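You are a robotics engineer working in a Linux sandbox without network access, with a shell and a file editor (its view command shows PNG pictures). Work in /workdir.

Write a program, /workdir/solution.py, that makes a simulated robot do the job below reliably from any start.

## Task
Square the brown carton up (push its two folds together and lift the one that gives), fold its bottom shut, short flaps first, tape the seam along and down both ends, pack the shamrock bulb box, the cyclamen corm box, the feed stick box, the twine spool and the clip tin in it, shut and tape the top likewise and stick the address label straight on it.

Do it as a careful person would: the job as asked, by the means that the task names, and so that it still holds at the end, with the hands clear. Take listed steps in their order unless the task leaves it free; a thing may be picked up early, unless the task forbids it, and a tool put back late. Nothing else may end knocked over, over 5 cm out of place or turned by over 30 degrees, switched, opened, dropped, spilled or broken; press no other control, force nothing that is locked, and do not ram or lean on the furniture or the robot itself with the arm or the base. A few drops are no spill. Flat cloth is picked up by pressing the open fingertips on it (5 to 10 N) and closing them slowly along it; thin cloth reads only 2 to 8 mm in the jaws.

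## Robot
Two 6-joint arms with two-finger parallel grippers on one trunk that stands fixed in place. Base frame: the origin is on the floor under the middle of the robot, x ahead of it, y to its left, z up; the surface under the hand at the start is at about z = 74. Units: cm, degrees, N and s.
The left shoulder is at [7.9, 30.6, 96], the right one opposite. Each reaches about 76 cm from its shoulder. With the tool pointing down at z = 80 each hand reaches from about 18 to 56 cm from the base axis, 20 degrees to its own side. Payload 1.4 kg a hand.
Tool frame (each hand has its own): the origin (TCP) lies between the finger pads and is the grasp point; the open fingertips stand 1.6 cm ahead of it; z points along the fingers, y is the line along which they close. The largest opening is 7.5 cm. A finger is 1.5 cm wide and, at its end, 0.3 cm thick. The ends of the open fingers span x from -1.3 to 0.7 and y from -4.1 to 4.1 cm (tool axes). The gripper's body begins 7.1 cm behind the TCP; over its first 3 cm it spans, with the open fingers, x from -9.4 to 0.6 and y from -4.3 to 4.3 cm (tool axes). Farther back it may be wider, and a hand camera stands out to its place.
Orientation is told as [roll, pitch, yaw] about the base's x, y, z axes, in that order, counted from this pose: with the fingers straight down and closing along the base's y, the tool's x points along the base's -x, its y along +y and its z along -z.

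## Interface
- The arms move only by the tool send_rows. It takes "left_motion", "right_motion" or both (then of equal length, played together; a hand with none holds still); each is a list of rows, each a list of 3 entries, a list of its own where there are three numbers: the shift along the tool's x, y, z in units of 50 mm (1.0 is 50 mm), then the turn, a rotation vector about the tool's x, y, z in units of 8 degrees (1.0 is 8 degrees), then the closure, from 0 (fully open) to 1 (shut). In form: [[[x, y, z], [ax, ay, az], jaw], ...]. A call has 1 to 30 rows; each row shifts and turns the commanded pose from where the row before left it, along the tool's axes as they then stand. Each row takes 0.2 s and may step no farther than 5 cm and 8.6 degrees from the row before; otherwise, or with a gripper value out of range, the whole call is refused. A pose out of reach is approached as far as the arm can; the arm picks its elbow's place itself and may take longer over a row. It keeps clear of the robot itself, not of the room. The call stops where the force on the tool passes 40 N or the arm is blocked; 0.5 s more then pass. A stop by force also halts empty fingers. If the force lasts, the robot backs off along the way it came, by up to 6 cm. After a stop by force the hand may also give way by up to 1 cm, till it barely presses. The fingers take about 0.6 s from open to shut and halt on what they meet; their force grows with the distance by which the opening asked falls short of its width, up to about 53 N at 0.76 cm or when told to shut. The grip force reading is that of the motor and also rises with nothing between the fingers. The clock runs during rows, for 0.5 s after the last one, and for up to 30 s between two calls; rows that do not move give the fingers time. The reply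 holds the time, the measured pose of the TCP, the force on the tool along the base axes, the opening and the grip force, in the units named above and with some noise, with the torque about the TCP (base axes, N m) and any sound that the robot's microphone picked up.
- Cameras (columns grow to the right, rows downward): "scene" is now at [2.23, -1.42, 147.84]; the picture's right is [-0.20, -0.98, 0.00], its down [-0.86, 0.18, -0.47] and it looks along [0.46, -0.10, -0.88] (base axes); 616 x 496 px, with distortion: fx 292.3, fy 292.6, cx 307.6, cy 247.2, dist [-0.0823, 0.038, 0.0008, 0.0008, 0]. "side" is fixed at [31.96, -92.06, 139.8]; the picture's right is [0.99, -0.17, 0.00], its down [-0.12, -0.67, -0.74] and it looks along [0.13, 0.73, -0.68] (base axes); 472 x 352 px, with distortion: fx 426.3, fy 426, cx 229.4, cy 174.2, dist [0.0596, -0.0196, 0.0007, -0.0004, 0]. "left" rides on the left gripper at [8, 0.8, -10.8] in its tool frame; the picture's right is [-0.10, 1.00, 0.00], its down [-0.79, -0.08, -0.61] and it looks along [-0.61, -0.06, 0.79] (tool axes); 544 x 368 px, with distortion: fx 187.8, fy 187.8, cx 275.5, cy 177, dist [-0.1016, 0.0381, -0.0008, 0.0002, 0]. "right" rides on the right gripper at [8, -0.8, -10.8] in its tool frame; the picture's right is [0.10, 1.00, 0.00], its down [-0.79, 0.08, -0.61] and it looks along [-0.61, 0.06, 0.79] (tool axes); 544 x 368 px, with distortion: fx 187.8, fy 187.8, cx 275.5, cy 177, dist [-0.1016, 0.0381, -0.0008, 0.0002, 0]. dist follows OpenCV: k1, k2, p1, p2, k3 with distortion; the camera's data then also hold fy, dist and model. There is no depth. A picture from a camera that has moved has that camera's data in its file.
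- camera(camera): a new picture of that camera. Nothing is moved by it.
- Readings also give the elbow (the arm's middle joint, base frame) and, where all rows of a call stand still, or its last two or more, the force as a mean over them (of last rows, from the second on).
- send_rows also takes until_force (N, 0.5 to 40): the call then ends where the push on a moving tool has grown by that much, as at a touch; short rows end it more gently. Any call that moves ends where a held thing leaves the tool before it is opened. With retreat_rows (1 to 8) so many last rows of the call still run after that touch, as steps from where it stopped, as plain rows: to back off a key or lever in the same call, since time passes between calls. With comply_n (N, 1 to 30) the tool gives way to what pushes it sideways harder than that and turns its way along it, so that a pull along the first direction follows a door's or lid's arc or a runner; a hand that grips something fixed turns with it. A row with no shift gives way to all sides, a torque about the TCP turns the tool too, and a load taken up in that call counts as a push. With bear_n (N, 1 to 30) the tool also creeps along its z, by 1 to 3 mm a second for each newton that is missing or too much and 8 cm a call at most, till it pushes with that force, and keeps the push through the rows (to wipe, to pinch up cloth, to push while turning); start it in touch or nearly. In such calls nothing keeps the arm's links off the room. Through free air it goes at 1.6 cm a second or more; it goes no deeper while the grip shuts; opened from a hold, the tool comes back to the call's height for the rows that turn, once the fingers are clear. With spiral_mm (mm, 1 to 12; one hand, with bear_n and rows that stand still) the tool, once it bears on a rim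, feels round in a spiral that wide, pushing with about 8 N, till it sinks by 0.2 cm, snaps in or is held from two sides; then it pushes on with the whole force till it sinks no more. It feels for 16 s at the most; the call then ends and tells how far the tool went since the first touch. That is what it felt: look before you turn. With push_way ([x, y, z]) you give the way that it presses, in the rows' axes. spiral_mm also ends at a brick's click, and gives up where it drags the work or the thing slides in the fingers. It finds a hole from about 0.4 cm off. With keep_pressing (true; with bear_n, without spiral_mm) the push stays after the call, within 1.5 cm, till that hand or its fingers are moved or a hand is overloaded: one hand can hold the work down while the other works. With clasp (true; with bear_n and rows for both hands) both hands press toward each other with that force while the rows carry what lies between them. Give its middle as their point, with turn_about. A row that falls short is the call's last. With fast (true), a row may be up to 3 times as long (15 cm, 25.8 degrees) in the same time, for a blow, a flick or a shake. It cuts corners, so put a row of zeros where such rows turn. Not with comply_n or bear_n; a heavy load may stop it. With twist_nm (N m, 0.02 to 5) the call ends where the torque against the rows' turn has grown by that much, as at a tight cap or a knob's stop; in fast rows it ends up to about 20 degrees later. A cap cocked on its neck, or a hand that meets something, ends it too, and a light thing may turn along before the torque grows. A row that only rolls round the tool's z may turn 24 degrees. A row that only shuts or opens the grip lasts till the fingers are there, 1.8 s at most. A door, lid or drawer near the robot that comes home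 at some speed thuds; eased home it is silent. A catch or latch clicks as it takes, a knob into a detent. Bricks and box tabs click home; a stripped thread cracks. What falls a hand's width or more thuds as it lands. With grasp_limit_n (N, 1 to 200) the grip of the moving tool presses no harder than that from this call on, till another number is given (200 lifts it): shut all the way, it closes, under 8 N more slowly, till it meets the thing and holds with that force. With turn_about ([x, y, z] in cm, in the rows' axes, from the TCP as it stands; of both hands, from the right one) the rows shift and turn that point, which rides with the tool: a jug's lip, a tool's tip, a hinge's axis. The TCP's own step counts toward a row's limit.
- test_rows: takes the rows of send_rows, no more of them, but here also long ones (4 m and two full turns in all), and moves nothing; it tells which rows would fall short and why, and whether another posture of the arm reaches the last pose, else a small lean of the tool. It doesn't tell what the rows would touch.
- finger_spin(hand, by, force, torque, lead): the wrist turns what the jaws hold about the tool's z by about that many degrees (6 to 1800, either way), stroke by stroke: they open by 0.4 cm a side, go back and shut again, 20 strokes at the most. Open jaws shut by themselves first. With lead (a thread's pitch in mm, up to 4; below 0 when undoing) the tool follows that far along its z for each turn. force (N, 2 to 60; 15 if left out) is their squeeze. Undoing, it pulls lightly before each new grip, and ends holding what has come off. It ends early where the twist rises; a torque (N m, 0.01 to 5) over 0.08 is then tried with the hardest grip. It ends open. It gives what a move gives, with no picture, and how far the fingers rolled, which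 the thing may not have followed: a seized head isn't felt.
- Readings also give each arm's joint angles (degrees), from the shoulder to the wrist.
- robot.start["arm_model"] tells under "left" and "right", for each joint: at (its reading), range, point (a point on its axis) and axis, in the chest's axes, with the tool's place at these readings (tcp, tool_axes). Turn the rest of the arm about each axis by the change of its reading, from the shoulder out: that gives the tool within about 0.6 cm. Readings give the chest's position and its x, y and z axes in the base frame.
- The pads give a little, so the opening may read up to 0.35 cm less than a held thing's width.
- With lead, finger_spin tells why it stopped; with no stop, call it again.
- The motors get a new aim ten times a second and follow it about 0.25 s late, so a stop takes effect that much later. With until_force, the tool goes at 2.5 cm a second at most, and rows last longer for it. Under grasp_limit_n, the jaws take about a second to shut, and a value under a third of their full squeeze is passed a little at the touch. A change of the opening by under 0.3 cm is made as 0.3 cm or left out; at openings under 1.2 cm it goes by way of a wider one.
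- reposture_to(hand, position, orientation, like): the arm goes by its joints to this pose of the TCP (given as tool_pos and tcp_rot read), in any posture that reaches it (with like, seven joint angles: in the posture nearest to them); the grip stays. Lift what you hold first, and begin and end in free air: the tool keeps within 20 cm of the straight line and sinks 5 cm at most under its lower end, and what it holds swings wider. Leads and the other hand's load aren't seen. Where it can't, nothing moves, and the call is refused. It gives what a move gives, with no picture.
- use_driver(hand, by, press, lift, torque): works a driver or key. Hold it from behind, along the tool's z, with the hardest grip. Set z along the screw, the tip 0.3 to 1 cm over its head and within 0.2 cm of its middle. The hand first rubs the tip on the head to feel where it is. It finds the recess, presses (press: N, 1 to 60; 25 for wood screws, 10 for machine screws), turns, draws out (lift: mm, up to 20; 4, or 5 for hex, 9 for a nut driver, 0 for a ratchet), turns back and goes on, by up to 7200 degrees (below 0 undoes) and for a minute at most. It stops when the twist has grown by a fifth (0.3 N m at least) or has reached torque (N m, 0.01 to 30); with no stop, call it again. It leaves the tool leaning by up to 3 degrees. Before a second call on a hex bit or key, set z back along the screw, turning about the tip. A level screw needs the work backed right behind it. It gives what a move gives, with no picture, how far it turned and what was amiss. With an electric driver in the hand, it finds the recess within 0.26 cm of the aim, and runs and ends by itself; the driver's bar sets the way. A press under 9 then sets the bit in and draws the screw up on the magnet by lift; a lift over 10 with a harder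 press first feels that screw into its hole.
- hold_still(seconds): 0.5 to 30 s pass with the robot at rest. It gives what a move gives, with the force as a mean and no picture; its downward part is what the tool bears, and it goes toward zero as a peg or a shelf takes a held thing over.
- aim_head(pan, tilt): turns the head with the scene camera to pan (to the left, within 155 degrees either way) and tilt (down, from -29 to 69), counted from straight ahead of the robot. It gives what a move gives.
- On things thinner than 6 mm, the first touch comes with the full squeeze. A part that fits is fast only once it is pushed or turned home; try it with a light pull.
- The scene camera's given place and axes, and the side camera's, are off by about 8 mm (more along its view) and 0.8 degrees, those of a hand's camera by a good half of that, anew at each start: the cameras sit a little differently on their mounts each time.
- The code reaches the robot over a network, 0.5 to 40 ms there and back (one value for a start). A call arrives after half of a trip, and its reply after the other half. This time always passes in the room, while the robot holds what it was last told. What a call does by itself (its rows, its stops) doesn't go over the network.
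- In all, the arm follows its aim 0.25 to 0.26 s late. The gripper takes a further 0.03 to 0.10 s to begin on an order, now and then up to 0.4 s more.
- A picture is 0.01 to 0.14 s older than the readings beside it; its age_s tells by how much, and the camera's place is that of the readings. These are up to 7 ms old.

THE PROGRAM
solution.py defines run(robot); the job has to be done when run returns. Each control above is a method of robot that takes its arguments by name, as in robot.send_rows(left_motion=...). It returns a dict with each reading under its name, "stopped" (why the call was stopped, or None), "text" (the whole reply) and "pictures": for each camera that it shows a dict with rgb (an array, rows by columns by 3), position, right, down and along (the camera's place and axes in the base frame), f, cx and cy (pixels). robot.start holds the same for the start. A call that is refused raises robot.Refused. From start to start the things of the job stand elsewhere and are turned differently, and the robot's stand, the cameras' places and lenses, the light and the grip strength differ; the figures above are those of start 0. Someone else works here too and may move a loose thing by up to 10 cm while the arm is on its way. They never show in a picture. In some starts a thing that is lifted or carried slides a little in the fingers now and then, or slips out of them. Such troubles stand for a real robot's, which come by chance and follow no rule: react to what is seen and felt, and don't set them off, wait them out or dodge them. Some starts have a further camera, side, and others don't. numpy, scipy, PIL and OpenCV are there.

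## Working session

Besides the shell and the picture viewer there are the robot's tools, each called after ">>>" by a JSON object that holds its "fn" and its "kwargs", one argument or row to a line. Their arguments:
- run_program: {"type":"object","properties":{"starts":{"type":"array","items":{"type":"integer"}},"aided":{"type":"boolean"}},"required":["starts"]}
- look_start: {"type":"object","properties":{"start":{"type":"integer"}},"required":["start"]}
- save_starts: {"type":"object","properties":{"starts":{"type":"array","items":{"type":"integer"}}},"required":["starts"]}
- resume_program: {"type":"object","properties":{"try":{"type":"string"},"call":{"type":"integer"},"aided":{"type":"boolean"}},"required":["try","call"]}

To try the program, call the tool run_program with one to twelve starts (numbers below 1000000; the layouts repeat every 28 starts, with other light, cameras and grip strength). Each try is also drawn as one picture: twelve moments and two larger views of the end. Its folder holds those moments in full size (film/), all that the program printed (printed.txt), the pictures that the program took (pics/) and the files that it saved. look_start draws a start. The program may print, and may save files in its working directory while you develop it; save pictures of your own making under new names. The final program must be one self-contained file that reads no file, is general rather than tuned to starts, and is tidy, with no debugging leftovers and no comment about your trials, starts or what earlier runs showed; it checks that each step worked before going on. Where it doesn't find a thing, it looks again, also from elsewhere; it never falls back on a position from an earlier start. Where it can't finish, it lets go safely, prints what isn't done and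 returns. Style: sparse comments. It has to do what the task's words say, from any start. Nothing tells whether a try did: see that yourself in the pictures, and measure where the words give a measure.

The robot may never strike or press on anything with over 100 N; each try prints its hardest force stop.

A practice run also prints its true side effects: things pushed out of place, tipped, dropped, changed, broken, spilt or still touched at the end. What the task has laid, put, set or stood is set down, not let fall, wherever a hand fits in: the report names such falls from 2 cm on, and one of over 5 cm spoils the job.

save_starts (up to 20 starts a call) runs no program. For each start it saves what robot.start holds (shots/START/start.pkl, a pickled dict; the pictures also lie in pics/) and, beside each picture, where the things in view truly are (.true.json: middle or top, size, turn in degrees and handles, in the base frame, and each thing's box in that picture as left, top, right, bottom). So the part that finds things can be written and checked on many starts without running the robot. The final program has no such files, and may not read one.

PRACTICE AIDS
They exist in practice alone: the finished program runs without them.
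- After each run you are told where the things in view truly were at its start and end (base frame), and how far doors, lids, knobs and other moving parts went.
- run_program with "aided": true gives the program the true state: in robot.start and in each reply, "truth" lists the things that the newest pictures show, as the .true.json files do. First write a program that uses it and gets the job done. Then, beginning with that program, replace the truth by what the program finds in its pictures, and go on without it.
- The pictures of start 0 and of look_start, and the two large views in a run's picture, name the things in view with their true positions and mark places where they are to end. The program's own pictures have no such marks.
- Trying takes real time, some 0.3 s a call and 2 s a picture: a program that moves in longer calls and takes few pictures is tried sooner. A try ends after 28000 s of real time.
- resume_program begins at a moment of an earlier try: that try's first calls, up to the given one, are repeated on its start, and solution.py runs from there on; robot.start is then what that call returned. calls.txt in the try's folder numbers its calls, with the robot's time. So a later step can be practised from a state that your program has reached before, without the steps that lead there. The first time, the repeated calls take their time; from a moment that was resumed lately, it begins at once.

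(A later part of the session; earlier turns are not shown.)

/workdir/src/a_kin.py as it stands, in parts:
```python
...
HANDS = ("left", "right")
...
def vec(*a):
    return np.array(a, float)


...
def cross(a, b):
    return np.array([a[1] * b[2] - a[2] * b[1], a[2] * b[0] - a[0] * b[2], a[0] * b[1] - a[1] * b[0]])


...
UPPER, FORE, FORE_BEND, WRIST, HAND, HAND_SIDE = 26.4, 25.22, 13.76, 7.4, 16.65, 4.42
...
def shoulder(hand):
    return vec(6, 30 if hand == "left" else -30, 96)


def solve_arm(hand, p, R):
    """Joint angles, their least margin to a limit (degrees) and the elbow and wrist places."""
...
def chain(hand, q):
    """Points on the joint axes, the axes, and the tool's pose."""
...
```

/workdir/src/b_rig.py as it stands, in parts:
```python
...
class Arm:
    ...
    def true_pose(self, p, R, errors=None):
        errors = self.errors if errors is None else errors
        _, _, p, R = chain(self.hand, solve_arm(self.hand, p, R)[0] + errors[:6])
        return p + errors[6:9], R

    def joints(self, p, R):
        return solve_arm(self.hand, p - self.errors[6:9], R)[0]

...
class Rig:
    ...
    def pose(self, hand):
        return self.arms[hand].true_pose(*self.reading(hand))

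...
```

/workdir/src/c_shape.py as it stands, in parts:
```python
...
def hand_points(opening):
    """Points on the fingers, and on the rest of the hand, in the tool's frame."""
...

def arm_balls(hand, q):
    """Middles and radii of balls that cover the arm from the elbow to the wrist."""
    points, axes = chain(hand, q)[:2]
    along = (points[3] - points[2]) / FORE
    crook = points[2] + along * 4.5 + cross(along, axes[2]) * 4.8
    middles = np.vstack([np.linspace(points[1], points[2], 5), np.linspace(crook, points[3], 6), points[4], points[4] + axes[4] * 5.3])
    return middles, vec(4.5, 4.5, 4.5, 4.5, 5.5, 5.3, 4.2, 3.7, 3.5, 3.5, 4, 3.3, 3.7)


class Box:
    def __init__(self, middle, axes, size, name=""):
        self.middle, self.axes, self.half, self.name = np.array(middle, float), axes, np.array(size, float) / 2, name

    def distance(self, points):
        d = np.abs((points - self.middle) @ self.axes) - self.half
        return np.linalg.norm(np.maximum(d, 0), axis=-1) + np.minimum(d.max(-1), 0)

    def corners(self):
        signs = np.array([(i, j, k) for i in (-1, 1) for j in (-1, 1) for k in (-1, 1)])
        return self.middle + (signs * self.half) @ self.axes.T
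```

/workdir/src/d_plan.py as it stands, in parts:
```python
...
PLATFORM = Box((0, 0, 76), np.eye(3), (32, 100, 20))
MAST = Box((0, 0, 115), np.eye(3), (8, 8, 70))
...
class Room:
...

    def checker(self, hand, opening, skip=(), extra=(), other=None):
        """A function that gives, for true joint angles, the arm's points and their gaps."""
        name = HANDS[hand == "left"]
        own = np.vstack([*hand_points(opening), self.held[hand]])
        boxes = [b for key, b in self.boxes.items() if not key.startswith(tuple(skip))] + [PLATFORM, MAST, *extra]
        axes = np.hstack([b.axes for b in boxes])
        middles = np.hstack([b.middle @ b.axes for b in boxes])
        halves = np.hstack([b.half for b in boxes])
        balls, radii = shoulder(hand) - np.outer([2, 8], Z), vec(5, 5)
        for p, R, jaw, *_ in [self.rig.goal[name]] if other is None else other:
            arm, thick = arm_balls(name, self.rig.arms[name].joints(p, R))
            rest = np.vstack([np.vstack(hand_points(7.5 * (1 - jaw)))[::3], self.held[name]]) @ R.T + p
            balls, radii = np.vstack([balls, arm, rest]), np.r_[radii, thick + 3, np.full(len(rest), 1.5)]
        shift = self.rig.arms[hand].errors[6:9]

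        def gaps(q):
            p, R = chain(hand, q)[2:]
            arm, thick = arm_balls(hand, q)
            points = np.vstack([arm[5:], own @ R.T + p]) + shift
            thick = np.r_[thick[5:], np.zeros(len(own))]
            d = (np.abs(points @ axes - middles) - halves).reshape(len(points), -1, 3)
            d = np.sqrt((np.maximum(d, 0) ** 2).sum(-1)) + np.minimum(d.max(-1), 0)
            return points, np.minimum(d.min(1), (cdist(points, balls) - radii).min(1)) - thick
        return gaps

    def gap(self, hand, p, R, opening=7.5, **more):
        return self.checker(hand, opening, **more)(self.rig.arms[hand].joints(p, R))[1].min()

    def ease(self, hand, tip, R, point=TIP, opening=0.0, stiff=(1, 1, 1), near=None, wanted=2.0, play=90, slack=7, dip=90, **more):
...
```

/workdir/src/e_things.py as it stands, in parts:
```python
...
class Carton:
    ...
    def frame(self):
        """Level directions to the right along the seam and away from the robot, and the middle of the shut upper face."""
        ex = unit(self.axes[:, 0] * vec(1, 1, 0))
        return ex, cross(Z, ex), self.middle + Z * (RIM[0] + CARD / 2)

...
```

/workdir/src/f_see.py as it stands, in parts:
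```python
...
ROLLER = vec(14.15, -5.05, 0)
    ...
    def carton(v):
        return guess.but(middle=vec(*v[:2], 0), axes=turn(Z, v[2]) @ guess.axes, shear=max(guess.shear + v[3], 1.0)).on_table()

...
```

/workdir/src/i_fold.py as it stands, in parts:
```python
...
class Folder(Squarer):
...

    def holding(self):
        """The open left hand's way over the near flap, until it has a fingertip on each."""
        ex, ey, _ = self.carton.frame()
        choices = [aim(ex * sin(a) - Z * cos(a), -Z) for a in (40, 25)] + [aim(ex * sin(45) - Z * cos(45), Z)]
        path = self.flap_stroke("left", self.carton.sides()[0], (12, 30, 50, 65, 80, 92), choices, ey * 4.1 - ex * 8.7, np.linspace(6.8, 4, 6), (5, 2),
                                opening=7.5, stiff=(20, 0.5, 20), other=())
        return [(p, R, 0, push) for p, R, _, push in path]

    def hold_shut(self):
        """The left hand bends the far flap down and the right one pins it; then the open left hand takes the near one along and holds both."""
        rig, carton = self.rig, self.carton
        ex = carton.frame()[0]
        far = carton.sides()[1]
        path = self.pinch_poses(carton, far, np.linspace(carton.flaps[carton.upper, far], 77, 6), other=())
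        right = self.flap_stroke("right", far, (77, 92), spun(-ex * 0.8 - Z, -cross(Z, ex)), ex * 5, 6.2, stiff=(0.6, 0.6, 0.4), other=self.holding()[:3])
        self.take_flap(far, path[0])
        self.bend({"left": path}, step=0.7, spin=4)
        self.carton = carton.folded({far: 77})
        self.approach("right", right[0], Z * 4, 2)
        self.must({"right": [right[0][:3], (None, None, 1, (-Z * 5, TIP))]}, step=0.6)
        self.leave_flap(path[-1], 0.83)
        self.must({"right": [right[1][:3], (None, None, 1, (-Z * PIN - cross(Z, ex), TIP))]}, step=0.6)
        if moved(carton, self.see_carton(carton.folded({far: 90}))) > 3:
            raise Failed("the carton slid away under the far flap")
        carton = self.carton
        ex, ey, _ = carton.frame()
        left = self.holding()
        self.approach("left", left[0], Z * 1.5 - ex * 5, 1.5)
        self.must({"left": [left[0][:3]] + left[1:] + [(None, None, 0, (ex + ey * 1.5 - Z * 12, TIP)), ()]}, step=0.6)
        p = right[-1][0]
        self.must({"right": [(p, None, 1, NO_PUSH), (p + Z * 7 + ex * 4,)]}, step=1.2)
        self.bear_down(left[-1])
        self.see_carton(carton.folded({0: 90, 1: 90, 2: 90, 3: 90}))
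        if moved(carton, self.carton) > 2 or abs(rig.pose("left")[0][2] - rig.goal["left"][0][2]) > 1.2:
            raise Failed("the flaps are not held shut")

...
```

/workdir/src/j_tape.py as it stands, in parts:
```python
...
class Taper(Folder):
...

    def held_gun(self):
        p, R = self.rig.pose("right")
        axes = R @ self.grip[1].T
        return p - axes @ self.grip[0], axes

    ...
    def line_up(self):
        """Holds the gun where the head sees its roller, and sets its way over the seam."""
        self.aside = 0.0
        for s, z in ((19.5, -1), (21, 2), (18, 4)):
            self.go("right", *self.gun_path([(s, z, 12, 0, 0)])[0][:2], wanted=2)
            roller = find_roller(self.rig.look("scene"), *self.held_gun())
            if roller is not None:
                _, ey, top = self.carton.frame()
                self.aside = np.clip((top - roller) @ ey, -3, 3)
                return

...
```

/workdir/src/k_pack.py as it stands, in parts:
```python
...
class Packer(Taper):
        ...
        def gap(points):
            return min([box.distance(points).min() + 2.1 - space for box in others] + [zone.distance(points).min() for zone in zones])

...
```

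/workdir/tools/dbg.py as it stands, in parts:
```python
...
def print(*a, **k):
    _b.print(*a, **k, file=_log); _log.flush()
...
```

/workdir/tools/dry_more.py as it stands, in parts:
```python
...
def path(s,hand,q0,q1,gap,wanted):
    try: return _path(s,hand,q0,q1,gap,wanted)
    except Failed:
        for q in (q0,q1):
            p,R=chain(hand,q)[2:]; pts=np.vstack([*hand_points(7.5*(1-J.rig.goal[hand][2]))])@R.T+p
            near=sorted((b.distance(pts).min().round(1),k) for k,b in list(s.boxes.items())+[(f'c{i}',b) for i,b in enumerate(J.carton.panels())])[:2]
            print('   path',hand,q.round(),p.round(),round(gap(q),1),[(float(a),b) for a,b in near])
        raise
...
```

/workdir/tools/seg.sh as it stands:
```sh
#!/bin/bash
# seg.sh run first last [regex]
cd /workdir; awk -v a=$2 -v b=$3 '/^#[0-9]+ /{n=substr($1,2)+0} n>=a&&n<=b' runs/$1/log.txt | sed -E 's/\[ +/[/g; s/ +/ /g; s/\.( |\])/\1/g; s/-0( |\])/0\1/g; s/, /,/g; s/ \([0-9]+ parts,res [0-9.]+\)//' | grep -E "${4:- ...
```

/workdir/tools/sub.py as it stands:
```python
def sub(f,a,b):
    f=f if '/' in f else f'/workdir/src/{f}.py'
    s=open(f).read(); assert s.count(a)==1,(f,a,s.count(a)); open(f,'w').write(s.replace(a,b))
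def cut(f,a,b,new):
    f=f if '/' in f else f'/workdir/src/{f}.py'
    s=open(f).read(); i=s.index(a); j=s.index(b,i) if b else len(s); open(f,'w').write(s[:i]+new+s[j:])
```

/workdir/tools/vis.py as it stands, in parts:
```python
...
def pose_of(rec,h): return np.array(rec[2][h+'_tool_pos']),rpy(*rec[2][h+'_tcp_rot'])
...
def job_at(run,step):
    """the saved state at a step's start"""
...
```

View /workdir/v/a.png

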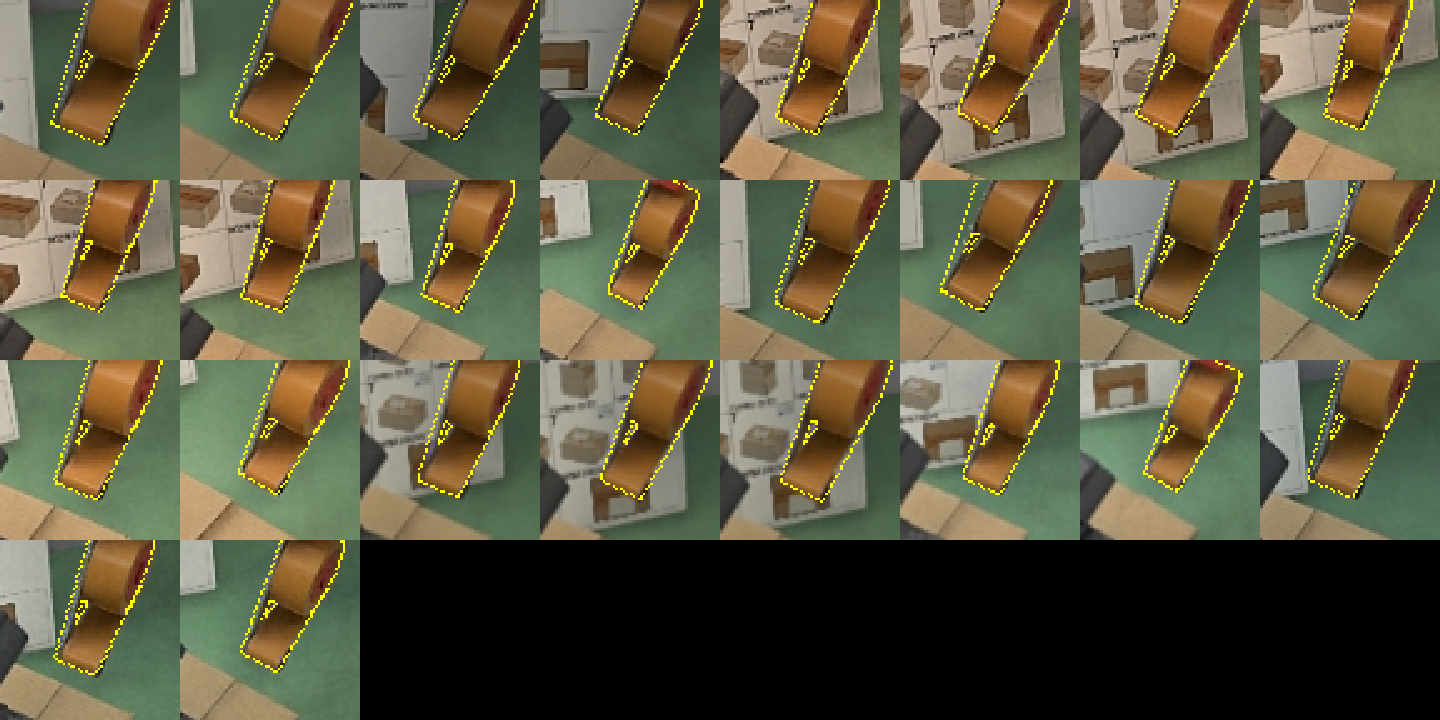

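```bash
cd /workdir; git status 2>/dev/null | head -1; diff -r old/src18 src | head -60; cat src/e_things.py; tools/seg.sh 108_start5 395 470 | cut -c1-230
```

```text
diff -r old/src18/b_rig.py src/b_rig.py
35,36c35,39
<         table = tone[(np.abs(tone[..., 0] - 0.23) < 0.13) & (np.abs(tone[..., 1] - 0.22) < 0.12) & (tone[..., 2] > 4)]
<         self.tone = tone - (np.median(table, 0) if len(table) > 3000 else (0.23, 0.21, 4.9))
---
>         table = np.float32((0.23, 0.21, 4.9))
>         for wide in ((0.14, 0.26, 1), (0.11, 0.12, 1), (0.1, 0.1, 1)):
>             like = tone[(np.abs(tone - table) < wide).all(-1)]
>             table = np.median(like, 0) if len(like) > 3000 else table
>         self.tone = tone - table
diff -r old/src18/f_see.py src/f_see.py
288,289c288,289
<     colours = ("warm", "card", "tape")
<     score = cv2.GaussianBlur(np.float32(cam.mask(*colours)) - cam.mask("table"), (0, 0), 1)
---
>     colours, ground = ("warm", "card", "tape"), ("table", "white", "grey")
>     score = cv2.GaussianBlur(np.float32(cam.mask(*colours)) - cam.mask(*ground), (0, 0), 1)
292c292
<     values, _, seen = refine([cam], lambda v: gun_solids(*gun(v))[1:], (1, 0, aside, 0, 0), colours, (0.8, 0.6, 2, 4, 3), (8, 5, 3, 2), 0.3)
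---
>     values, _, seen = refine([cam], lambda v: gun_solids(*gun(v))[1:], (1, 0, aside, 0, 0), colours, (0.8, 0.6, 2, 4, 3), (8, 5, 3, 2), 0.3, ground)


TABLE = 74.0
LONG, WIDE, CARD, FLAP = 24.35, 17.35, 0.35, 8.6
RIM = (5.1, 4.7)
BOTTOM_UP, LYING, UPRIGHT = -1, 0, 1


class Carton:
    """Axes: along the seam, across it, and from bottom to top. Walls 0 and 2 are the long ones; end 0 is the bottom."""

    def __init__(self, middle, axes, shear=90.0, flaps=None):
        self.middle, self.axes, self.shear = np.array(middle, float), axes, shear
        self.flaps = np.zeros((2, 4)) if flaps is None else np.array(flaps, float)

    def but(self, **changes):
        return Carton(**dict(vars(self), **changes))

    def wall(self, i):
        """Middle, direction, outward normal and length."""
        a, b, h = self.axes.T
        side, sign = a * cos(self.shear) - b * sin(self.shear), 1 if i < 2 else -1
        if i % 2:
            return self.middle + sign * a * LONG / 2, side, sign * cross(h, side), WIDE
        return self.middle - sign * side * WIDE / 2, a, sign * b, LONG

    def flap(self, end, i, angle=None):
        """Hinge middle, hinge direction, direction toward the free edge and outward normal."""
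        middle, along, out, _ = self.wall(i)
        up, angle = self.axes[:, 2] * (2 * end - 1), self.flaps[end, i] if angle is None else angle
        return middle + up * RIM[i % 2], along, up * cos(angle) - out * sin(angle), out * cos(angle) + up * sin(angle)

    def panels(self, without=()):
        boxes = []
        for i in range(4):
            middle, along, out, length = self.wall(i)
            boxes.append(Box(middle, np.column_stack([along, self.axes[:, 2], out]), (length + CARD, 2 * RIM[i % 2], CARD)))
            for end in (0, 1):
                if (end, i) not in without:
                    hinge, along, way, out = self.flap(end, i)
                    boxes.append(Box(hinge + way * FLAP / 2, np.column_stack([along, way, out]), (length - CARD, FLAP, CARD)))
        return boxes

    def corners(self):
        return np.vstack([b.corners() for b in self.panels()])

    def on_table(self, lift=0.0):
        return self.but(middle=self.middle + Z * (TABLE + lift - self.corners()[:, 2].min()))

    def folded(self, angles):
        flaps = self.flaps.copy()
        flaps[self.upper, list(angles)] = list(angles.values())
        return self.but(flaps=flaps)

    def frame(self):
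        """Level directions to the right along the seam and away from the robot, and the middle of the shut upper face."""
        ex = unit(self.axes[:, 0] * vec(1, 1, 0))
        return ex, cross(Z, ex), self.middle + Z * (RIM[0] + CARD / 2)

    def sides(self):
        """The near and the far long wall."""
        return (0, 2) if self.axes[:, 1] @ self.frame()[1] < 0 else (2, 0)

    @property
    def upper(self):
        return int(self.axes[2, 2] > 0)

    @property
    def limp(self):
        """The tube can shear until the short flaps are folded."""
        return not self.flaps.any()

    @property
    def stance(self):
        return round(self.axes[2, 2])

    def rolled(self, angle):
        return self.but(axes=self.axes @ turn(X, angle)).on_table()

    def at(self, place, way):
        return self.but(middle=vec(*place[:2], self.middle[2]), axes=turn(Z, way - bearing(self.axes[:, 0])) @ self.axes)


def moved(a, b):
    return np.linalg.norm(a.middle - b.middle) + 0.2 * np.linalg.norm(rotvec(a.axes.T @ b.axes)) + 0.15 * abs(a.shear - b.shear)


def lying_carton(foot, ex, shear):
    """foot: the middle of the wall that lies on the table."""
    middle = vec(*foot[:2], TABLE + CARD / 2) + (ex * cos(shear) + Z * sin(shear)) * WIDE / 2
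    return Carton(middle, np.column_stack([ex, -Z, cross(Z, ex)]), shear)


class Item:
    def __init__(self, name, middle, yaw, size):
        self.name, self.middle, self.yaw, self.size = name, np.array(middle, float), yaw, np.array(size, float)
        self.round = size[0] == size[1]

    def at(self, place, yaw, floor=TABLE):
        return Item(self.name, vec(*place[:2], floor + self.size[2] / 2), yaw, self.size)

    def box(self):
        return Box(self.middle, turn(Z, self.yaw), self.size)

    def rim(self):
        if self.round:
            return self.middle + np.array([heading(a) for a in range(0, 360, 30)]) * self.size[0] / 2
        return edge_points(self.box().corners()[[0, 2, 6, 4]] + Z * self.size[2] / 2, True, 1.5)

    def yaws(self):
        return self.yaw + np.arange(0, 360, 20 if self.round else 180)

    def grip(self, yaw, lean, bank=0.0):
        """The fingers lean toward the yaw, and bank sideways."""
        way = heading(yaw)
        R = turn(way, bank) @ aim(way * sin(lean) - Z * cos(lean), -way)
        height = max(self.size[2] / 2 - 0.9, 2.1 - self.size[2] / 2)
        return self.middle + Z * height - way * (0.4 if self.round else 1.1) * sin(lean) / sin(33), R
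```

```bash
cd /workdir; cat tools/seg.sh; grep -n "STEP\|Trouble\|>>" runs/108_start5/log.txt | cut -c1-220 | tail -30; cat tools/meet.py | head -40
```

```text
#!/bin/bash
# seg.sh run first last [regex]
cd /workdir; awk -v a=$2 -v b=$3 '/^#[0-9]+ /{n=substr($1,2)+0} n>=a&&n<=b' runs/$1/log.txt | sed -E 's/\[ +/[/g; s/ +/ /g; s/\.( |\])/\1/g; s/-0( |\])/0\1/g; s/, /,/g; s/ \([0-9]+ parts,res [0-9.]+\)//' | grep -E "${4:-.}" | cut -c1-${W:-170}
1:=== STEP 0 finding the things at call 0 clock 0 cpu 0
25:=== STEP 1 squaring the carton at call 47 clock 109 cpu 4
75:=== STEP 2 standing the carton up at call 99 clock 250 cpu 10
118:=== STEP 3 folding the bottom flaps at call 137 clock 317 cpu 14
139:=== STEP 4 shutting and taping the bottom at call 155 clock 372 cpu 16
180:     >> #194  left hand out of reach, approached as far as the arm can: row 1 (row 1: the arm would meet the other arm; short by 0.5 cm and 0.0 degrees)
181:     >> #195  left hand out of reach, approached as far as the arm can: row 1 (row 1: the arm would meet the other arm; short by 1.3 cm and 1.0 degrees)
182:     >> #196  left hand out of reach, approached as far as the arm can: row 1 (row 1: the arm would meet the other arm; short by 1.8 cm and 1.0 degrees)
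183:     >> #197  left hand out of reach, approached as far as the arm can: row 1 (row 1: the arm would meet the other arm; short by 2.4 cm and 1.0 degrees)
184:     >> #198  left hand out of reach, approached as far as the arm can: row 1 (row 1: the arm would meet the other arm; short by 3.0 cm and 1.0 degrees)
190:Trouble in shutting and taping the bottom: a move was cut short: out of reach.
218:Trouble in shutting and taping the bottom: the carton does not stand as it should.
224:Trouble in shutting and taping the bottom: the carton does not stand as it should.
230:Trouble in shutting and taping the bottom: the carton does not stand as it should.
236:Trouble in shutting and taping the bottom: the carton does not stand as it should.
exec(open('/workdir/tools/vis.py').read())
import os
def parts(h,rec):
    p,R=pose_of(rec,h); q=solve_arm(h,p,R)[0]; pts,ax=chain(h,q)[:2]
    seg=lambda a,b:np.linspace(a,b,12)
    f,b=hand_points(round(rec[h+'_opening'] if isinstance(rec,dict) else rec[2][h+'_opening'],1))
    return dict(upper=seg(pts[1],pts[2]),fore=seg(pts[2],pts[3]),wrist=seg(pts[3],pts[4]),hand=seg(pts[4],pts[4]+R[:,2]*10),axis=seg(p-R[:,2]*12,p),fing=f@R.T+p,body=b[:-16]@R.T+p,cam=b[-8:]@R.T+p)
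for run in sys.argv[1:]:
  for d in sorted(glob.glob(f'/workdir/runs/{run}*')):
    rs=records(os.path.basename(d)); ok=[]
    for i,r in enumerate(rs):
        if r[0]!='send_rows': continue
        t=r[2]['text']
        if 'meet the robot' in t:
            h='left' if 'left hand out' in t else 'right'; P=parts(h,r)
            print(os.path.basename(d),i,'BODY',h,' '.join(f'{k}:{PLATFORM.distance(v).min():.1f}' for k,v in P.items()),'| mast',min((MAST.distance(v).min().round(1),k) for k,v in P.items()),'tcp',pose_of(r,h)[0],'wr',P['wrist'][0].round(0),P['wrist'][-1].round(0))
        L,Rr=parts('left',r),parts('right',r)
        D=sorted((round(cdist(a,b).min(),1),ka,kb) for ka,a in L.items() for kb,b in Rr.items())
        if 'other arm' in t: print(os.path.basename(d),i,'ARM',D[:5])
        elif D[0][0]<9: ok.append((D[0],i))
    print('   ok:',sorted(ok)[:5])
```

```bash
cd /workdir; W=200 tools/seg.sh 108_start5 170 225; cat > /tmp/m1.py <<'E'
exec(open('/workdir/tools/vis.py').read())
J,rs=job_at('108_start5',4)
for h in HANDS: print(h,J.rig.arms[h].errors[:9])
for i in range(190,199):
    r=rs[i]
    if r[0]!='send_rows': continue
    out=[]
    for true in (0,1):
        P={h:(J.rig.arms[h].true_pose(*pose_of(r,h)) if true else pose_of(r,h)) for h in HANDS}
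        Q={h:(J.rig.arms[h].joints(*P[h]) if true else solve_arm(h,*P[h])[0]) for h in HANDS}
        S={h:J.rig.arms[h].errors[6:9]*true for h in HANDS}
        arm,th=arm_balls('right',Q['right']); own=np.vstack(hand_points(7.5))@P['left'][1].T+P['left'][0]
        d=cdist(own,arm+S['right'])-th; k=np.unravel_index(d.argmin(),d.shape)
        d0=cdist(own,arm)-th
        out.append(f"{d.min():.1f} (unshifted {d0.min():.1f}) ball {k[1]} pt {np.vstack(hand_points(7.5))[k[0]]}")
    print(i,*out,sep=' | ')
E
python3 /tmp/m1.py
```

```text
#170 412s go<carry | l p[40.9 0.2 92 ] e[0.1 0.3 0.2] a1 F[2 -1 0] o4.77
#171 416s go<carry | r p[46.2 -33.7 91.9] e[0 -0.1 0 ] a1 F[-1 1 0] o0.0
#172 SEE carry<bring carton [43.7 -16.8 87.7] way -80.8 shear 90 fits 0.82/0.01
 carton [44.9 -16.6 87.6] moved[1.2 0.3 -0.1] turned[0 0 0] shear 90 flaps [[33,85,0,86],[0,0,0,0]]
#173 418s carry<bring | l p[41 -2.8 89.3] e[-0.3 0.3 0 ] a1 F[0 1 0] o4.77 | r p[45.7 -30.9 89 ] e[-0.1 -0.1 -0.3] a1 F[2 -1 0] o0.0
#174 420s carry<bring | l p[41 -3.1 89.5] e[-0.3 0 0.2] a1 F[1 6 -2] o4.77 | r p[45.7 -30.6 89.3] e[-0.1 0.1 0 ] a1 F[4 -9 -1] o0.0
#175 421s carry<bring | l p[38.6 -3.8 90 ] e[-0.1 0.1 -0.5] a1 F[0 6 -5] o4.77 | r p[48 -30 91] e[-0.2 0.2 0.3] a0 F[-1 -4 0] o0.0
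#176 423s carry<bring | l p[36.2 -4.9 89.9] e[-0.1 0.2 -0.7] a1 F[-1 4 -1] o4.77 | r p[50 -28.9 91.1] e[-0.3 0.2 0.2] a1 F[4 -5 -1] o0.0
#177 424s carry<bring | l p[34 -6.6 90.1] e[-0.1 0.1 -0.4] a1 F[-1 2 -4] o4.77 | r p[51.9 -27.5 91.3] e[-0.3 0.2 0.3] a1 F[-1 -2 0] o0.0
#178 425s carry<bring | l p[34.1 -6.6 89.8] e[0 0.1 0.6] a1 F[-5 6 2] o4.77 | r p[52 -27.5 89.9] e[-0.2 0.2 0.4] a1 F[7 -6 0] o0.0
#179 426s carry<bring | l p[33.9 -6.6 89.1] e[-0.2 0.1 -0.1] a0 F[0 0 0] o4.77 | r p[52.2 -27.8 89.5] e[0 -0.1 -0.1] a0 F[1 0 -1] o0.0
#180 428s carry<bring | l p[32 -4.5 91.6] e[0 0 -0.1] a0 F[2 -1 -5] o4.77 | r p[52.5 -29.3 91.4] e[-1.7 0.6 -0.6] a2 F[2 0 -1] o0.0
#181 SEE carry<bring carton [43.5 -17 87.7] way -46.6 shear 90 fits 0.65/0.03
 carton [44.7 -16.5 87.6] moved[1.2 0.5 -0.1] turned[0 0 -1] shear 90 flaps [[33,85,0,86],[0,0,0,0]]
#182 432s go<approach | l p[38.2 1.2 100.5] e[-0.1 0.1 -0.4] a1 F[0 -2 -1] o5.25
#183 SEE take_flap<hold_shut carton [43.4 -17 87.7] way -46.4 shear 90 fits 0.75/0.03
 carton [44.7 -16.5 87.6] moved[1.3 0.5 -0.1] turned[0 0 -1] shear 90 flaps [[33,85,0,86],[0,0,0,0]]
#184 434s take_flap<hold_shut | l p[42.1 -3 99.7] e[-0.3 0.2 -0.1] a1 F[-2 2 0] o5.25
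#185 435s take_flap<hold_shut | l p[42.2 -3 99.6] e[-0.2 0.2 -0.2] a0 F[-1 1 0] o0.26
#186 440s bend<hold_shut | l p[37.2 -8 94.5] e[-0.3 -0.2 0.1] a2 F[-1 3 4] o0.26
#187 445s go<approach | r p[48.7 -19.2 99.9] e[0.1 -0.1 -0.2] a0 F[7 0 4] o0.0
#188 448s hold_shut<tape_seam | r p[48.6 -19.1 95.9] e[-0.1 -0.1 -0.2] a1 F[-6 -1 1] o0.0
#189 449s leave_flap<hold_shut | l p[37.3 -7.8 94.4] e[-0.1 0.1 0 ] a0 F[-1 0 -3] o1.28
#190 450s leave_flap<hold_shut | l p[33.7 -5.4 94.3] e[0 0 -0.3] a1 F[1 -1 -1] o1.28
#191 453s hold_shut<tape_seam | r p[48.4 -19.4 94.1] e[-0.1 -0.2 -0.4] a1 F[-1 1 15] o0.0
#192 SEE hold_shut<tape_seam carton [43.1 -17.8 87.7] way -45.2 shear 90 fits 0.65/0.00
 carton [44.1 -17.3 87.6] moved[1 0.5 -0.1] turned[0 0 0] shear 89 flaps [[31,90,90,90],[0,0,0,0]]
#193 460s go<approach | l p[30.1 -9.8 102.5] e[-0.1 0.1 0.2] a1 F[-1 3 -2] o7.49
 >> #194 left hand out of reach,approached as far as the arm can: row 1 (row 1: the arm would meet the other arm; short by 0.5 cm and 0.0 degrees)
 >> #195 left hand out of reach,approached as far as the arm can: row 1 (row 1: the arm would meet the other arm; short by 1.3 cm and 1.0 degrees)
 >> #196 left hand out of reach,approached as far as the arm can: row 1 (row 1: the arm would meet the other arm; short by 1.8 cm and 1.0 degrees)
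 >> #197 left hand out of reach,approached as far as the arm can: row 1 (row 1: the arm would meet the other arm; short by 2.4 cm and 1.0 degrees)
 >> #198 left hand out of reach,approached as far as the arm can: row 1 (row 1: the arm would meet the other arm; short by 3.0 cm and 1.0 degrees)
#198 464s play<play | l p[30.3 -9.9 102.4] e[-5.6 1.5 8.2] a1 F[0 1 -1] o7.49
#198 464s play<play | l p[30.3 -9.9 102.4] e[-5.6 1.5 8.2] a1 F[0 1 -1] o7.49
#198 464s play<play | l p[30.3 -9.9 102.4] e[-5.6 1.5 8.2] a1 F[0 1 -1] o7.49
#198 464s play<hold_shut | l p[30.3 -9.9 102.4] e[-5.6 1.5 8.2] a1 F[0 1 -1] o7.49
#198 464s hold_shut<tape_seam | l p[30.3 -9.9 102.4] e[-5.6 1.5 8.2] a1 F[0 1 -1] o7.49
Trouble in shutting and taping the bottom: a move was cut short: out of reach.
#199 465s let_go<recover | l p[30.3 -9.9 102.4] e[0 0 0] a0 F[-1 2 0] o7.49 | r p[48.4 -19.2 94.9] e[0 0.2 0.8] a1 F[7 2 5] o0.0
#200 SEE find_carton<let_go carton [42.9 -17.4 87.7] way -46.1 shear 90 fits 0.37/0.00 0.19/0.04 0.38/0.02 0.31/0.01 0.41/0.00 0.38/0.05
 carton [44.2 -17.3 87.6] moved[1.2 0.1 -0.1] turned[0 0 1] shear 89 flaps [[31,90,86,90],[0,0,0,0]]
#202 475s go<rest | l p[25.9 46.1 102.1] e[-0.1 0.1 0.1] a1 F[2 1 2] o7.49
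#203 482s go<rest | r p[24 -51.8 103.1] e[0 0.2 0.1] a0 F[1 -3 2] o0.0
#204 485s go<rest | l p[20.1 53.7 101.8] e[0.1 -0.3 -0.2] a1 F[-1 -3 -2] o7.49
#205 487s go<rest | r p[17.1 -57.9 101.2] e[0.1 0.1 0.2] a1 F[2 -2 3] o0.0
#206 SEE find_carton<recover carton [43.2 -19.5 87.7] way -48.0 shear 90 fits 0.63/0.10 0.27/0.32 0.42/0.32 0.52/0.14 0.63/0.10 0.54/0.27
 carton [44.1 -18.6 87.6] moved[1 0.9 -0.1] turned[0 0 0] shear 90 flaps [[31,80,0,80],[1,0,0,0]]
#207 SEE gun by scene: [49.5 -61.5 -97.8] TRUE [50.7,-61.0,76.9] y-99.0 t0
#207 SEE shamrock bulb box by scene: [43.8 41.6 76 ] y0 TRUE [45.1,41.8,76.0] y-180.0 t0
#207 SEE cyclamen corm box by scene: [41 31 76] y-64 TRUE [42.3,31.1,76.0] y-64.0 t0
#207 SEE feed stick box by scene: [32.2 32.3 75.2] y74 TRUE [33.5,32.5,75.2] y-106.0 t0
#207 SEE twine spool by scene: [53 34.8 75.9] y0 TRUE [54.3,35.0,75.9] y-68.0 t0
#207 SEE clip tin by scene: [31.2 11.8 75.5] y0 TRUE [32.4,12.0,75.5] y-179.0 t0
#209 501s go<carry | l p[31.8 -6.8 92.1] e[0 0 0.3] a0 F[0 -3 -4] o4.77
#211 508s go<carry | r p[53.6 -32.7 92.3] e[0 -0.1 0.2] a1 F[1 -1 1] o0.0
#212 SEE carry<bring carton [43.3 -19.5 87.7] way -48.1 shear 90 fits 0.51/0.10
 carton [44.4 -18.9 87.6] moved[1.1 0.6 -0.1] turned[0 0 -1] shear 88 flaps [[31,88,53,88],[0,0,0,0]]
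#213 510s carry<bring | l p[33.6 -9 89.3] e[-0.3 0.1 0 ] a0 F[0 -1 -3] o4.77 | r p[51.8 -30.4 89.5] e[0 -0.1 -0.2] a1 F[1 -1 0] o0.0
#214 512s carry<bring | l p[33.7 -9.1 89.5] e[-0.1 0 0.1] a0 F[-5 6 0] o4.77 | r p[51.6 -30 89.5] e[-0.2 0.3 -0.2] a1 F[6 -6 -1] o0.0
#215 513s carry<bring | l p[33.8 -8.4 90 ] e[-0.2 -0.1 -0.6] a1 F[-4 3 0] o4.77 | r p[51.6 -29.3 90.7] e[-0.3 0.1 -0.2] a1 F[-2 -2 0] o0.0
#216 514s carry<bring | l p[33.9 -7.5 89.8] e[-0.1 0 -0.7] a1 F[-3 3 -1] o4.77 | r p[51.8 -28.3 91.1] e[-0.2 0.2 0.1] a1 F[5 -5 -1] o0.0
#217 515s carry<bring | l p[33.9 -6.8 89.9] e[-0.1 -0.1 -0.7] a1 F[-4 4 -2] o4.77 | r p[52 -27.5 91 ] e[-0.3 0.2 0.1] a1 F[9 -7 0] o0.0
#218 516s carry<bring | l p[34 -6.8 89.4] e[-0.1 0 0.2] a0 F[-4 5 -1] o4.77 | r p[52.1 -27.4 89.8] e[-0.2 0.3 0.2] a1 F[3 -3 0] o0.0
#219 518s carry<bring | l p[33.8 -6.8 89.2] e[-0.2 -0.1 0 ] a0 F[0 0 1] o4.77 | r p[52.2 -27.8 89.4] e[0 -0.1 -0.2] a0 F[-2 1 0] o0.0
#220 519s carry<bring | l p[32 -4.6 91.6] e[0 -0.1 -0.1] a0 F[0 -2 -4] o4.77 | r p[52.6 -29.2 91.2] e[-1.7 0.7 -0.8] a2 F[7 -3 0] o0.0
Trouble in shutting and taping the bottom: the carton does not stand as it should.
#224 521s let_go<recover | l p[31.9 -4.7 91.6] e[-0.1 -0.1 0 ] a0 F[1 0 0] o4.77 | r p[52.5 -28.9 91 ] e[-0.1 0.2 -0.2] a0 F[3 -3 2] o0.0
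left [ 0.3   0.25  0.17  5.83 -0.87  2.16  1.48 -0.11 -0.48]
right [-1.11 -0.05  0.    1.33  1.81  1.96 -0.61 -0.63 -0.18]
190 | 14.7 (unshifted 14.7) ball 4 pt [-9.4   6.55 -5.3 ] | 16.1 (unshifted 15.5) ball 4 pt [-9.4   6.55 -5.3 ]
191 | 14.1 (unshifted 14.1) ball 4 pt [-9.4   6.55 -5.3 ] | 15.5 (unshifted 15.0) ball 4 pt [-9.4   6.55 -5.3 ]
193 | 2.4 (unshifted 2.4) ball 4 pt [-9.4  -6.55 -5.3 ] | 4.9 (unshifted 4.2) ball 4 pt [-9.4  -6.55 -5.3 ]
194 | 2.4 (unshifted 2.4) ball 4 pt [-9.4  -6.55 -5.3 ] | 4.9 (unshifted 4.1) ball 4 pt [-9.4  -6.55 -5.3 ]
195 | 2.4 (unshifted 2.4) ball 4 pt [-9.4  -6.55 -5.3 ] | 4.9 (unshifted 4.2) ball 4 pt [-9.4  -6.55 -5.3 ]
196 | 2.4 (unshifted 2.4) ball 4 pt [-9.4  -6.55 -5.3 ] | 4.9 (unshifted 4.2) ball 4 pt [-9.4  -6.55 -5.3 ]
197 | 2.4 (unshifted 2.4) ball 4 pt [-9.4  -6.55 -5.3 ] | 4.9 (unshifted 4.2) ball 4 pt [-9.4  -6.55 -5.3 ]
198 | 2.4 (unshifted 2.4) ball 4 pt [-9.4  -6.55 -5.3 ] | 4.9 (unshifted 4.2) ball 4 pt [-9.4  -6.55 -5.3 ]
```

```bash
cd /workdir; cat > /tmp/e2.py <<'E'
import sys; sys.path.insert(0,'tools')
from sub import *
cut('c_shape','def arm_balls(hand, q):','class Box:','''def arm_balls(hand, q, tool):
    """Middles and radii of balls that cover the arm from the shoulder to the wrist, followed by the tool's points."""
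    points, axes, p, R = chain(hand, q)
    along = (points[3] - points[2]) / FORE
    crook = points[2] + along * 4.5 + cross(along, axes[2]) * 4.8
    arm = [np.linspace(points[1], points[2], 5), np.linspace(crook, points[3], 6), points[4], points[4] + axes[4] * 5.3]
    return np.vstack([*arm, tool @ R.T + p]), np.r_[4.5, 4.5, 4.5, 4.5, 5.5, 5.3, 4.2, 3.7, 3.5, 3.5, 4, 3.3, 3.7, np.zeros(len(tool))]


''')
cut('d_plan','    def checker(self','    def gap(self','''    def checker(self, hand, opening, skip=(), extra=(), other=None):
        """A function that gives, for true joint angles, the arm's points and their gaps.
        The robot keeps its arms apart by their readings, so they need room there too."""
        errors, partner = self.rig.arms[hand].errors, self.rig.arms[HANDS[hand == "left"]]
        own = np.vstack([*hand_points(opening), self.held[hand]])
        boxes = [b for key, b in self.boxes.items() if not key.startswith(tuple(skip))] + [PLATFORM, MAST, *extra]
        axes = np.hstack([b.axes for b in boxes])
        middles = np.hstack([b.middle @ b.axes for b in boxes])
        halves = np.hstack([b.half for b in boxes])
        balls, radii, read = shoulder(hand) - np.outer([2, 8], Z), vec(5, 5), []
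        for p, R, jaw, *_ in [self.rig.goal[partner.hand]] if other is None else other:
            q, tool = partner.joints(p, R), np.vstack(hand_points(7.5 * (1 - jaw)))[::3]
            points, thick = arm_balls(partner.hand, q, np.vstack([tool, self.held[partner.hand]]))
            balls, radii = np.vstack([balls, points + partner.errors[6:9]]), np.r_[radii, thick + 1.5]
            read.append(arm_balls(partner.hand, q - partner.errors[:6], tool))

        def gaps(q):
            points, thick = (part[4:] for part in arm_balls(hand, q, own))
            points = points + errors[6:9]
            d = (np.abs(points @ axes - middles) - halves).reshape(len(points), -1, 3)
            d = np.sqrt((np.maximum(d, 0) ** 2).sum(-1)) + np.minimum(d.max(-1), 0)
            d = np.minimum(d.min(1), (cdist(points, balls) - radii).min(1))
            for at, size in read:
                d = np.minimum(d, (cdist(arm_balls(hand, q - errors[:6], own)[0][4:], at) - size).min(1) - 2.6)
            return points, d - thick
        return gaps

''')
sub('i_fold','''    def holding(self):''','''    def holding(self, other=None):''')
sub('i_fold','''opening=7.5, stiff=(20, 0.5, 20), other=())''','''opening=7.5, stiff=(20, 0.5, 20), other=other)''')
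sub('i_fold','''other=self.holding()[:3])''','''other=self.holding(())[:3])''')
sub('j_tape','''    def held_gun(self):
        p, R = self.rig.pose("right")
''','''    def held_gun(self, pose=None):
        p, R = pose or self.rig.pose("right")
''')
sub('j_tape','((19.5, -1), (21, 2), (18, 4))','((19.5, -1), (17.5, 1), (21, 2))')
sub('j_tape','''                _, ey, top = self.carton.frame()
                self.aside = np.clip((top - roller) @ ey, -3, 3)''','''                middle, axes = self.held_gun(self.rig.goal["right"][:2])
                self.aside = np.clip((middle + axes @ ROLLER - roller) @ self.carton.frame()[1], -3, 3)''')
E
python3 /tmp/e2.py; grep -n "arm_balls\|\.gap(" src/*.py tools/dry*.py tools/dbg.py | cut -c1-200; grep -n "def arms_in_view" -A12 src/f_see.py; grep -n "def track" -B22 -A40 src/f_see.py
```

```text
src/c_shape.py:27:def arm_balls(hand, q, tool):
src/d_plan.py:34:            points, thick = arm_balls(partner.hand, q, np.vstack([tool, self.held[partner.hand]]))
src/d_plan.py:36:            read.append(arm_balls(partner.hand, q - partner.errors[:6], tool))
src/d_plan.py:39:            points, thick = (part[4:] for part in arm_balls(hand, q, own))
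src/d_plan.py:45:                d = np.minimum(d, (cdist(arm_balls(hand, q - errors[:6], own)[0][4:], at) - size).min(1) - 2.6)
src/f_see.py:221:        balls = [prism(middle, radius, 1.5 * radius, 8) for middle, radius in zip(*arm_balls(hand, rig.arms[hand].joints(p, R)))]
tools/dbg.py:81:        m=min(room.rig.arms[hand].reach(p,R),25,room.gap(hand,p,R)*4)
tools/dbg.py:144:            if m>6: m=min(m,room.gap(hand,p,R,0,extra=extra)*4)
215:def arms_in_view(rig, cam):
216-    solids = []
217-    for hand in set(HANDS) - {cam.name}:
218-        p, R = rig.pose(hand)
219-        fingers, body = hand_points(round(rig.opening(hand), 1))
220-        solids += [part @ R.T + p for part in (*np.split(fingers, 2), body)]
221-        balls = [prism(middle, radius, 1.5 * radius, 8) for middle, radius in zip(*arm_balls(hand, rig.arms[hand].joints(p, R)))]
222-        solids += [np.vstack(pair) for pair in zip(balls, balls[1:])]
223-    return covered(cam, [solid for solid in solids if solid[:, 2].max() < cam.pos[2] - 3], 1)
224-
225-
226-def locate(cam, shapes, guess, reach, turns, colours, others=(), ignore=None, least=0.6, cell=0.4):
227-    """Looks for a thing of these colours on the table. Gives its place and the number of the shape that fits best, or None twice."""
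341-    score = np.float32(cam.mask("white")) - cam.mask("table")
342-    place, _ = search(cam, shape, vec(table[0] + 45, table[1] - 60, 0), score, 20, np.arange(-24, 25, 3), 0.6)
343-    return refine([cam], shape, place, ("grey", "white"), (2, 2, 4))[0]
344-
345-
346-def mislit(cam, carton):
347-    """The share of the carton that looks wrong: only what faces up is bright, and tape lies along the seam. It tells like outlines apart."""
348-    panels = carton.panels()
349-    pixels = 2 * np.argwhere((cam.mask("card", "tape") & covered(cam, [box.corners() for box in panels]))[::2, ::2])
350-    if not len(pixels):
351-        return 1.0
352-    rays, depths = cam.rays(pixels[:, ::-1]), []
353-    for box in panels:
354-        start, ways = (cam.pos - box.middle) @ box.axes, rays @ box.axes
355-        far = -start[2] / ways[:, 2]
356-        depths.append(np.where((np.abs(start + ways * far[:, None])[:, :2] < box.half[:2] + 0.3).all(1), far, 1e3))
357-    ups = np.array([box.axes[2, 2] for box in panels])[np.argmin(depths, 0)]
358-    aside = np.abs((cam.pos + rays * np.min(depths, 0)[:, None] - carton.middle) @ carton.axes[:, 1])
359-    light, tape = cam.tone[(*pixels.T, 2)], cam.mask("tape")[tuple(pixels.T)]
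360-    return np.where(tape, 2 * (aside > 4.5), ((ups > 0.7) & (light < -0.1)) | ((ups < 0.3) & (light > 0.05))).mean()
361-
362-
363:def track(cam, guess, reach, turns, shear):
364-    """The carton on the table near the guess, the share of its outline that is seen, and the share that the picture denies."""
365-    def carton(v):
366-        return guess.but(middle=vec(*v[:2], 0), axes=turn(Z, v[2]) @ guess.axes, shear=max(guess.shear + v[3], 1.0)).on_table()
367-
368-    def shape(v):
369-        return [box.corners() for box in carton(v).panels()]
370-
371-    card, table = cam.mask("card", "tape"), cam.mask("table")
372-    angles = np.linspace(-turns, turns, 2 * round(turns / 3) + 1)
373-    place, _ = search(cam, lambda p: shape(np.r_[p, 0]), vec(*guess.middle[:2], 0), np.float32(card) - table, reach, angles)
374-    values, _, seen = refine([cam], shape, np.r_[place, 0], ("card", "tape"), (2, 2, 6, shear + 1e-3), (10, 6, 3, 2), 0.7)
375-    _, pixels, normals = outline(cam, shape(values), 0.7)
376-    inner, outer = (pixels[:, None] + normals[:, None] * side * np.arange(3, 9)[:, None] for side in (-1, 1))
377-    body = covered(cam, shape(values))
378-    wrong = (sample(table & body, inner).min(1) > 0.5) | (sample(card & ~body, outer).min(1) > 0.5)
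379-    return carton(values), seen, wrong.mean()
```

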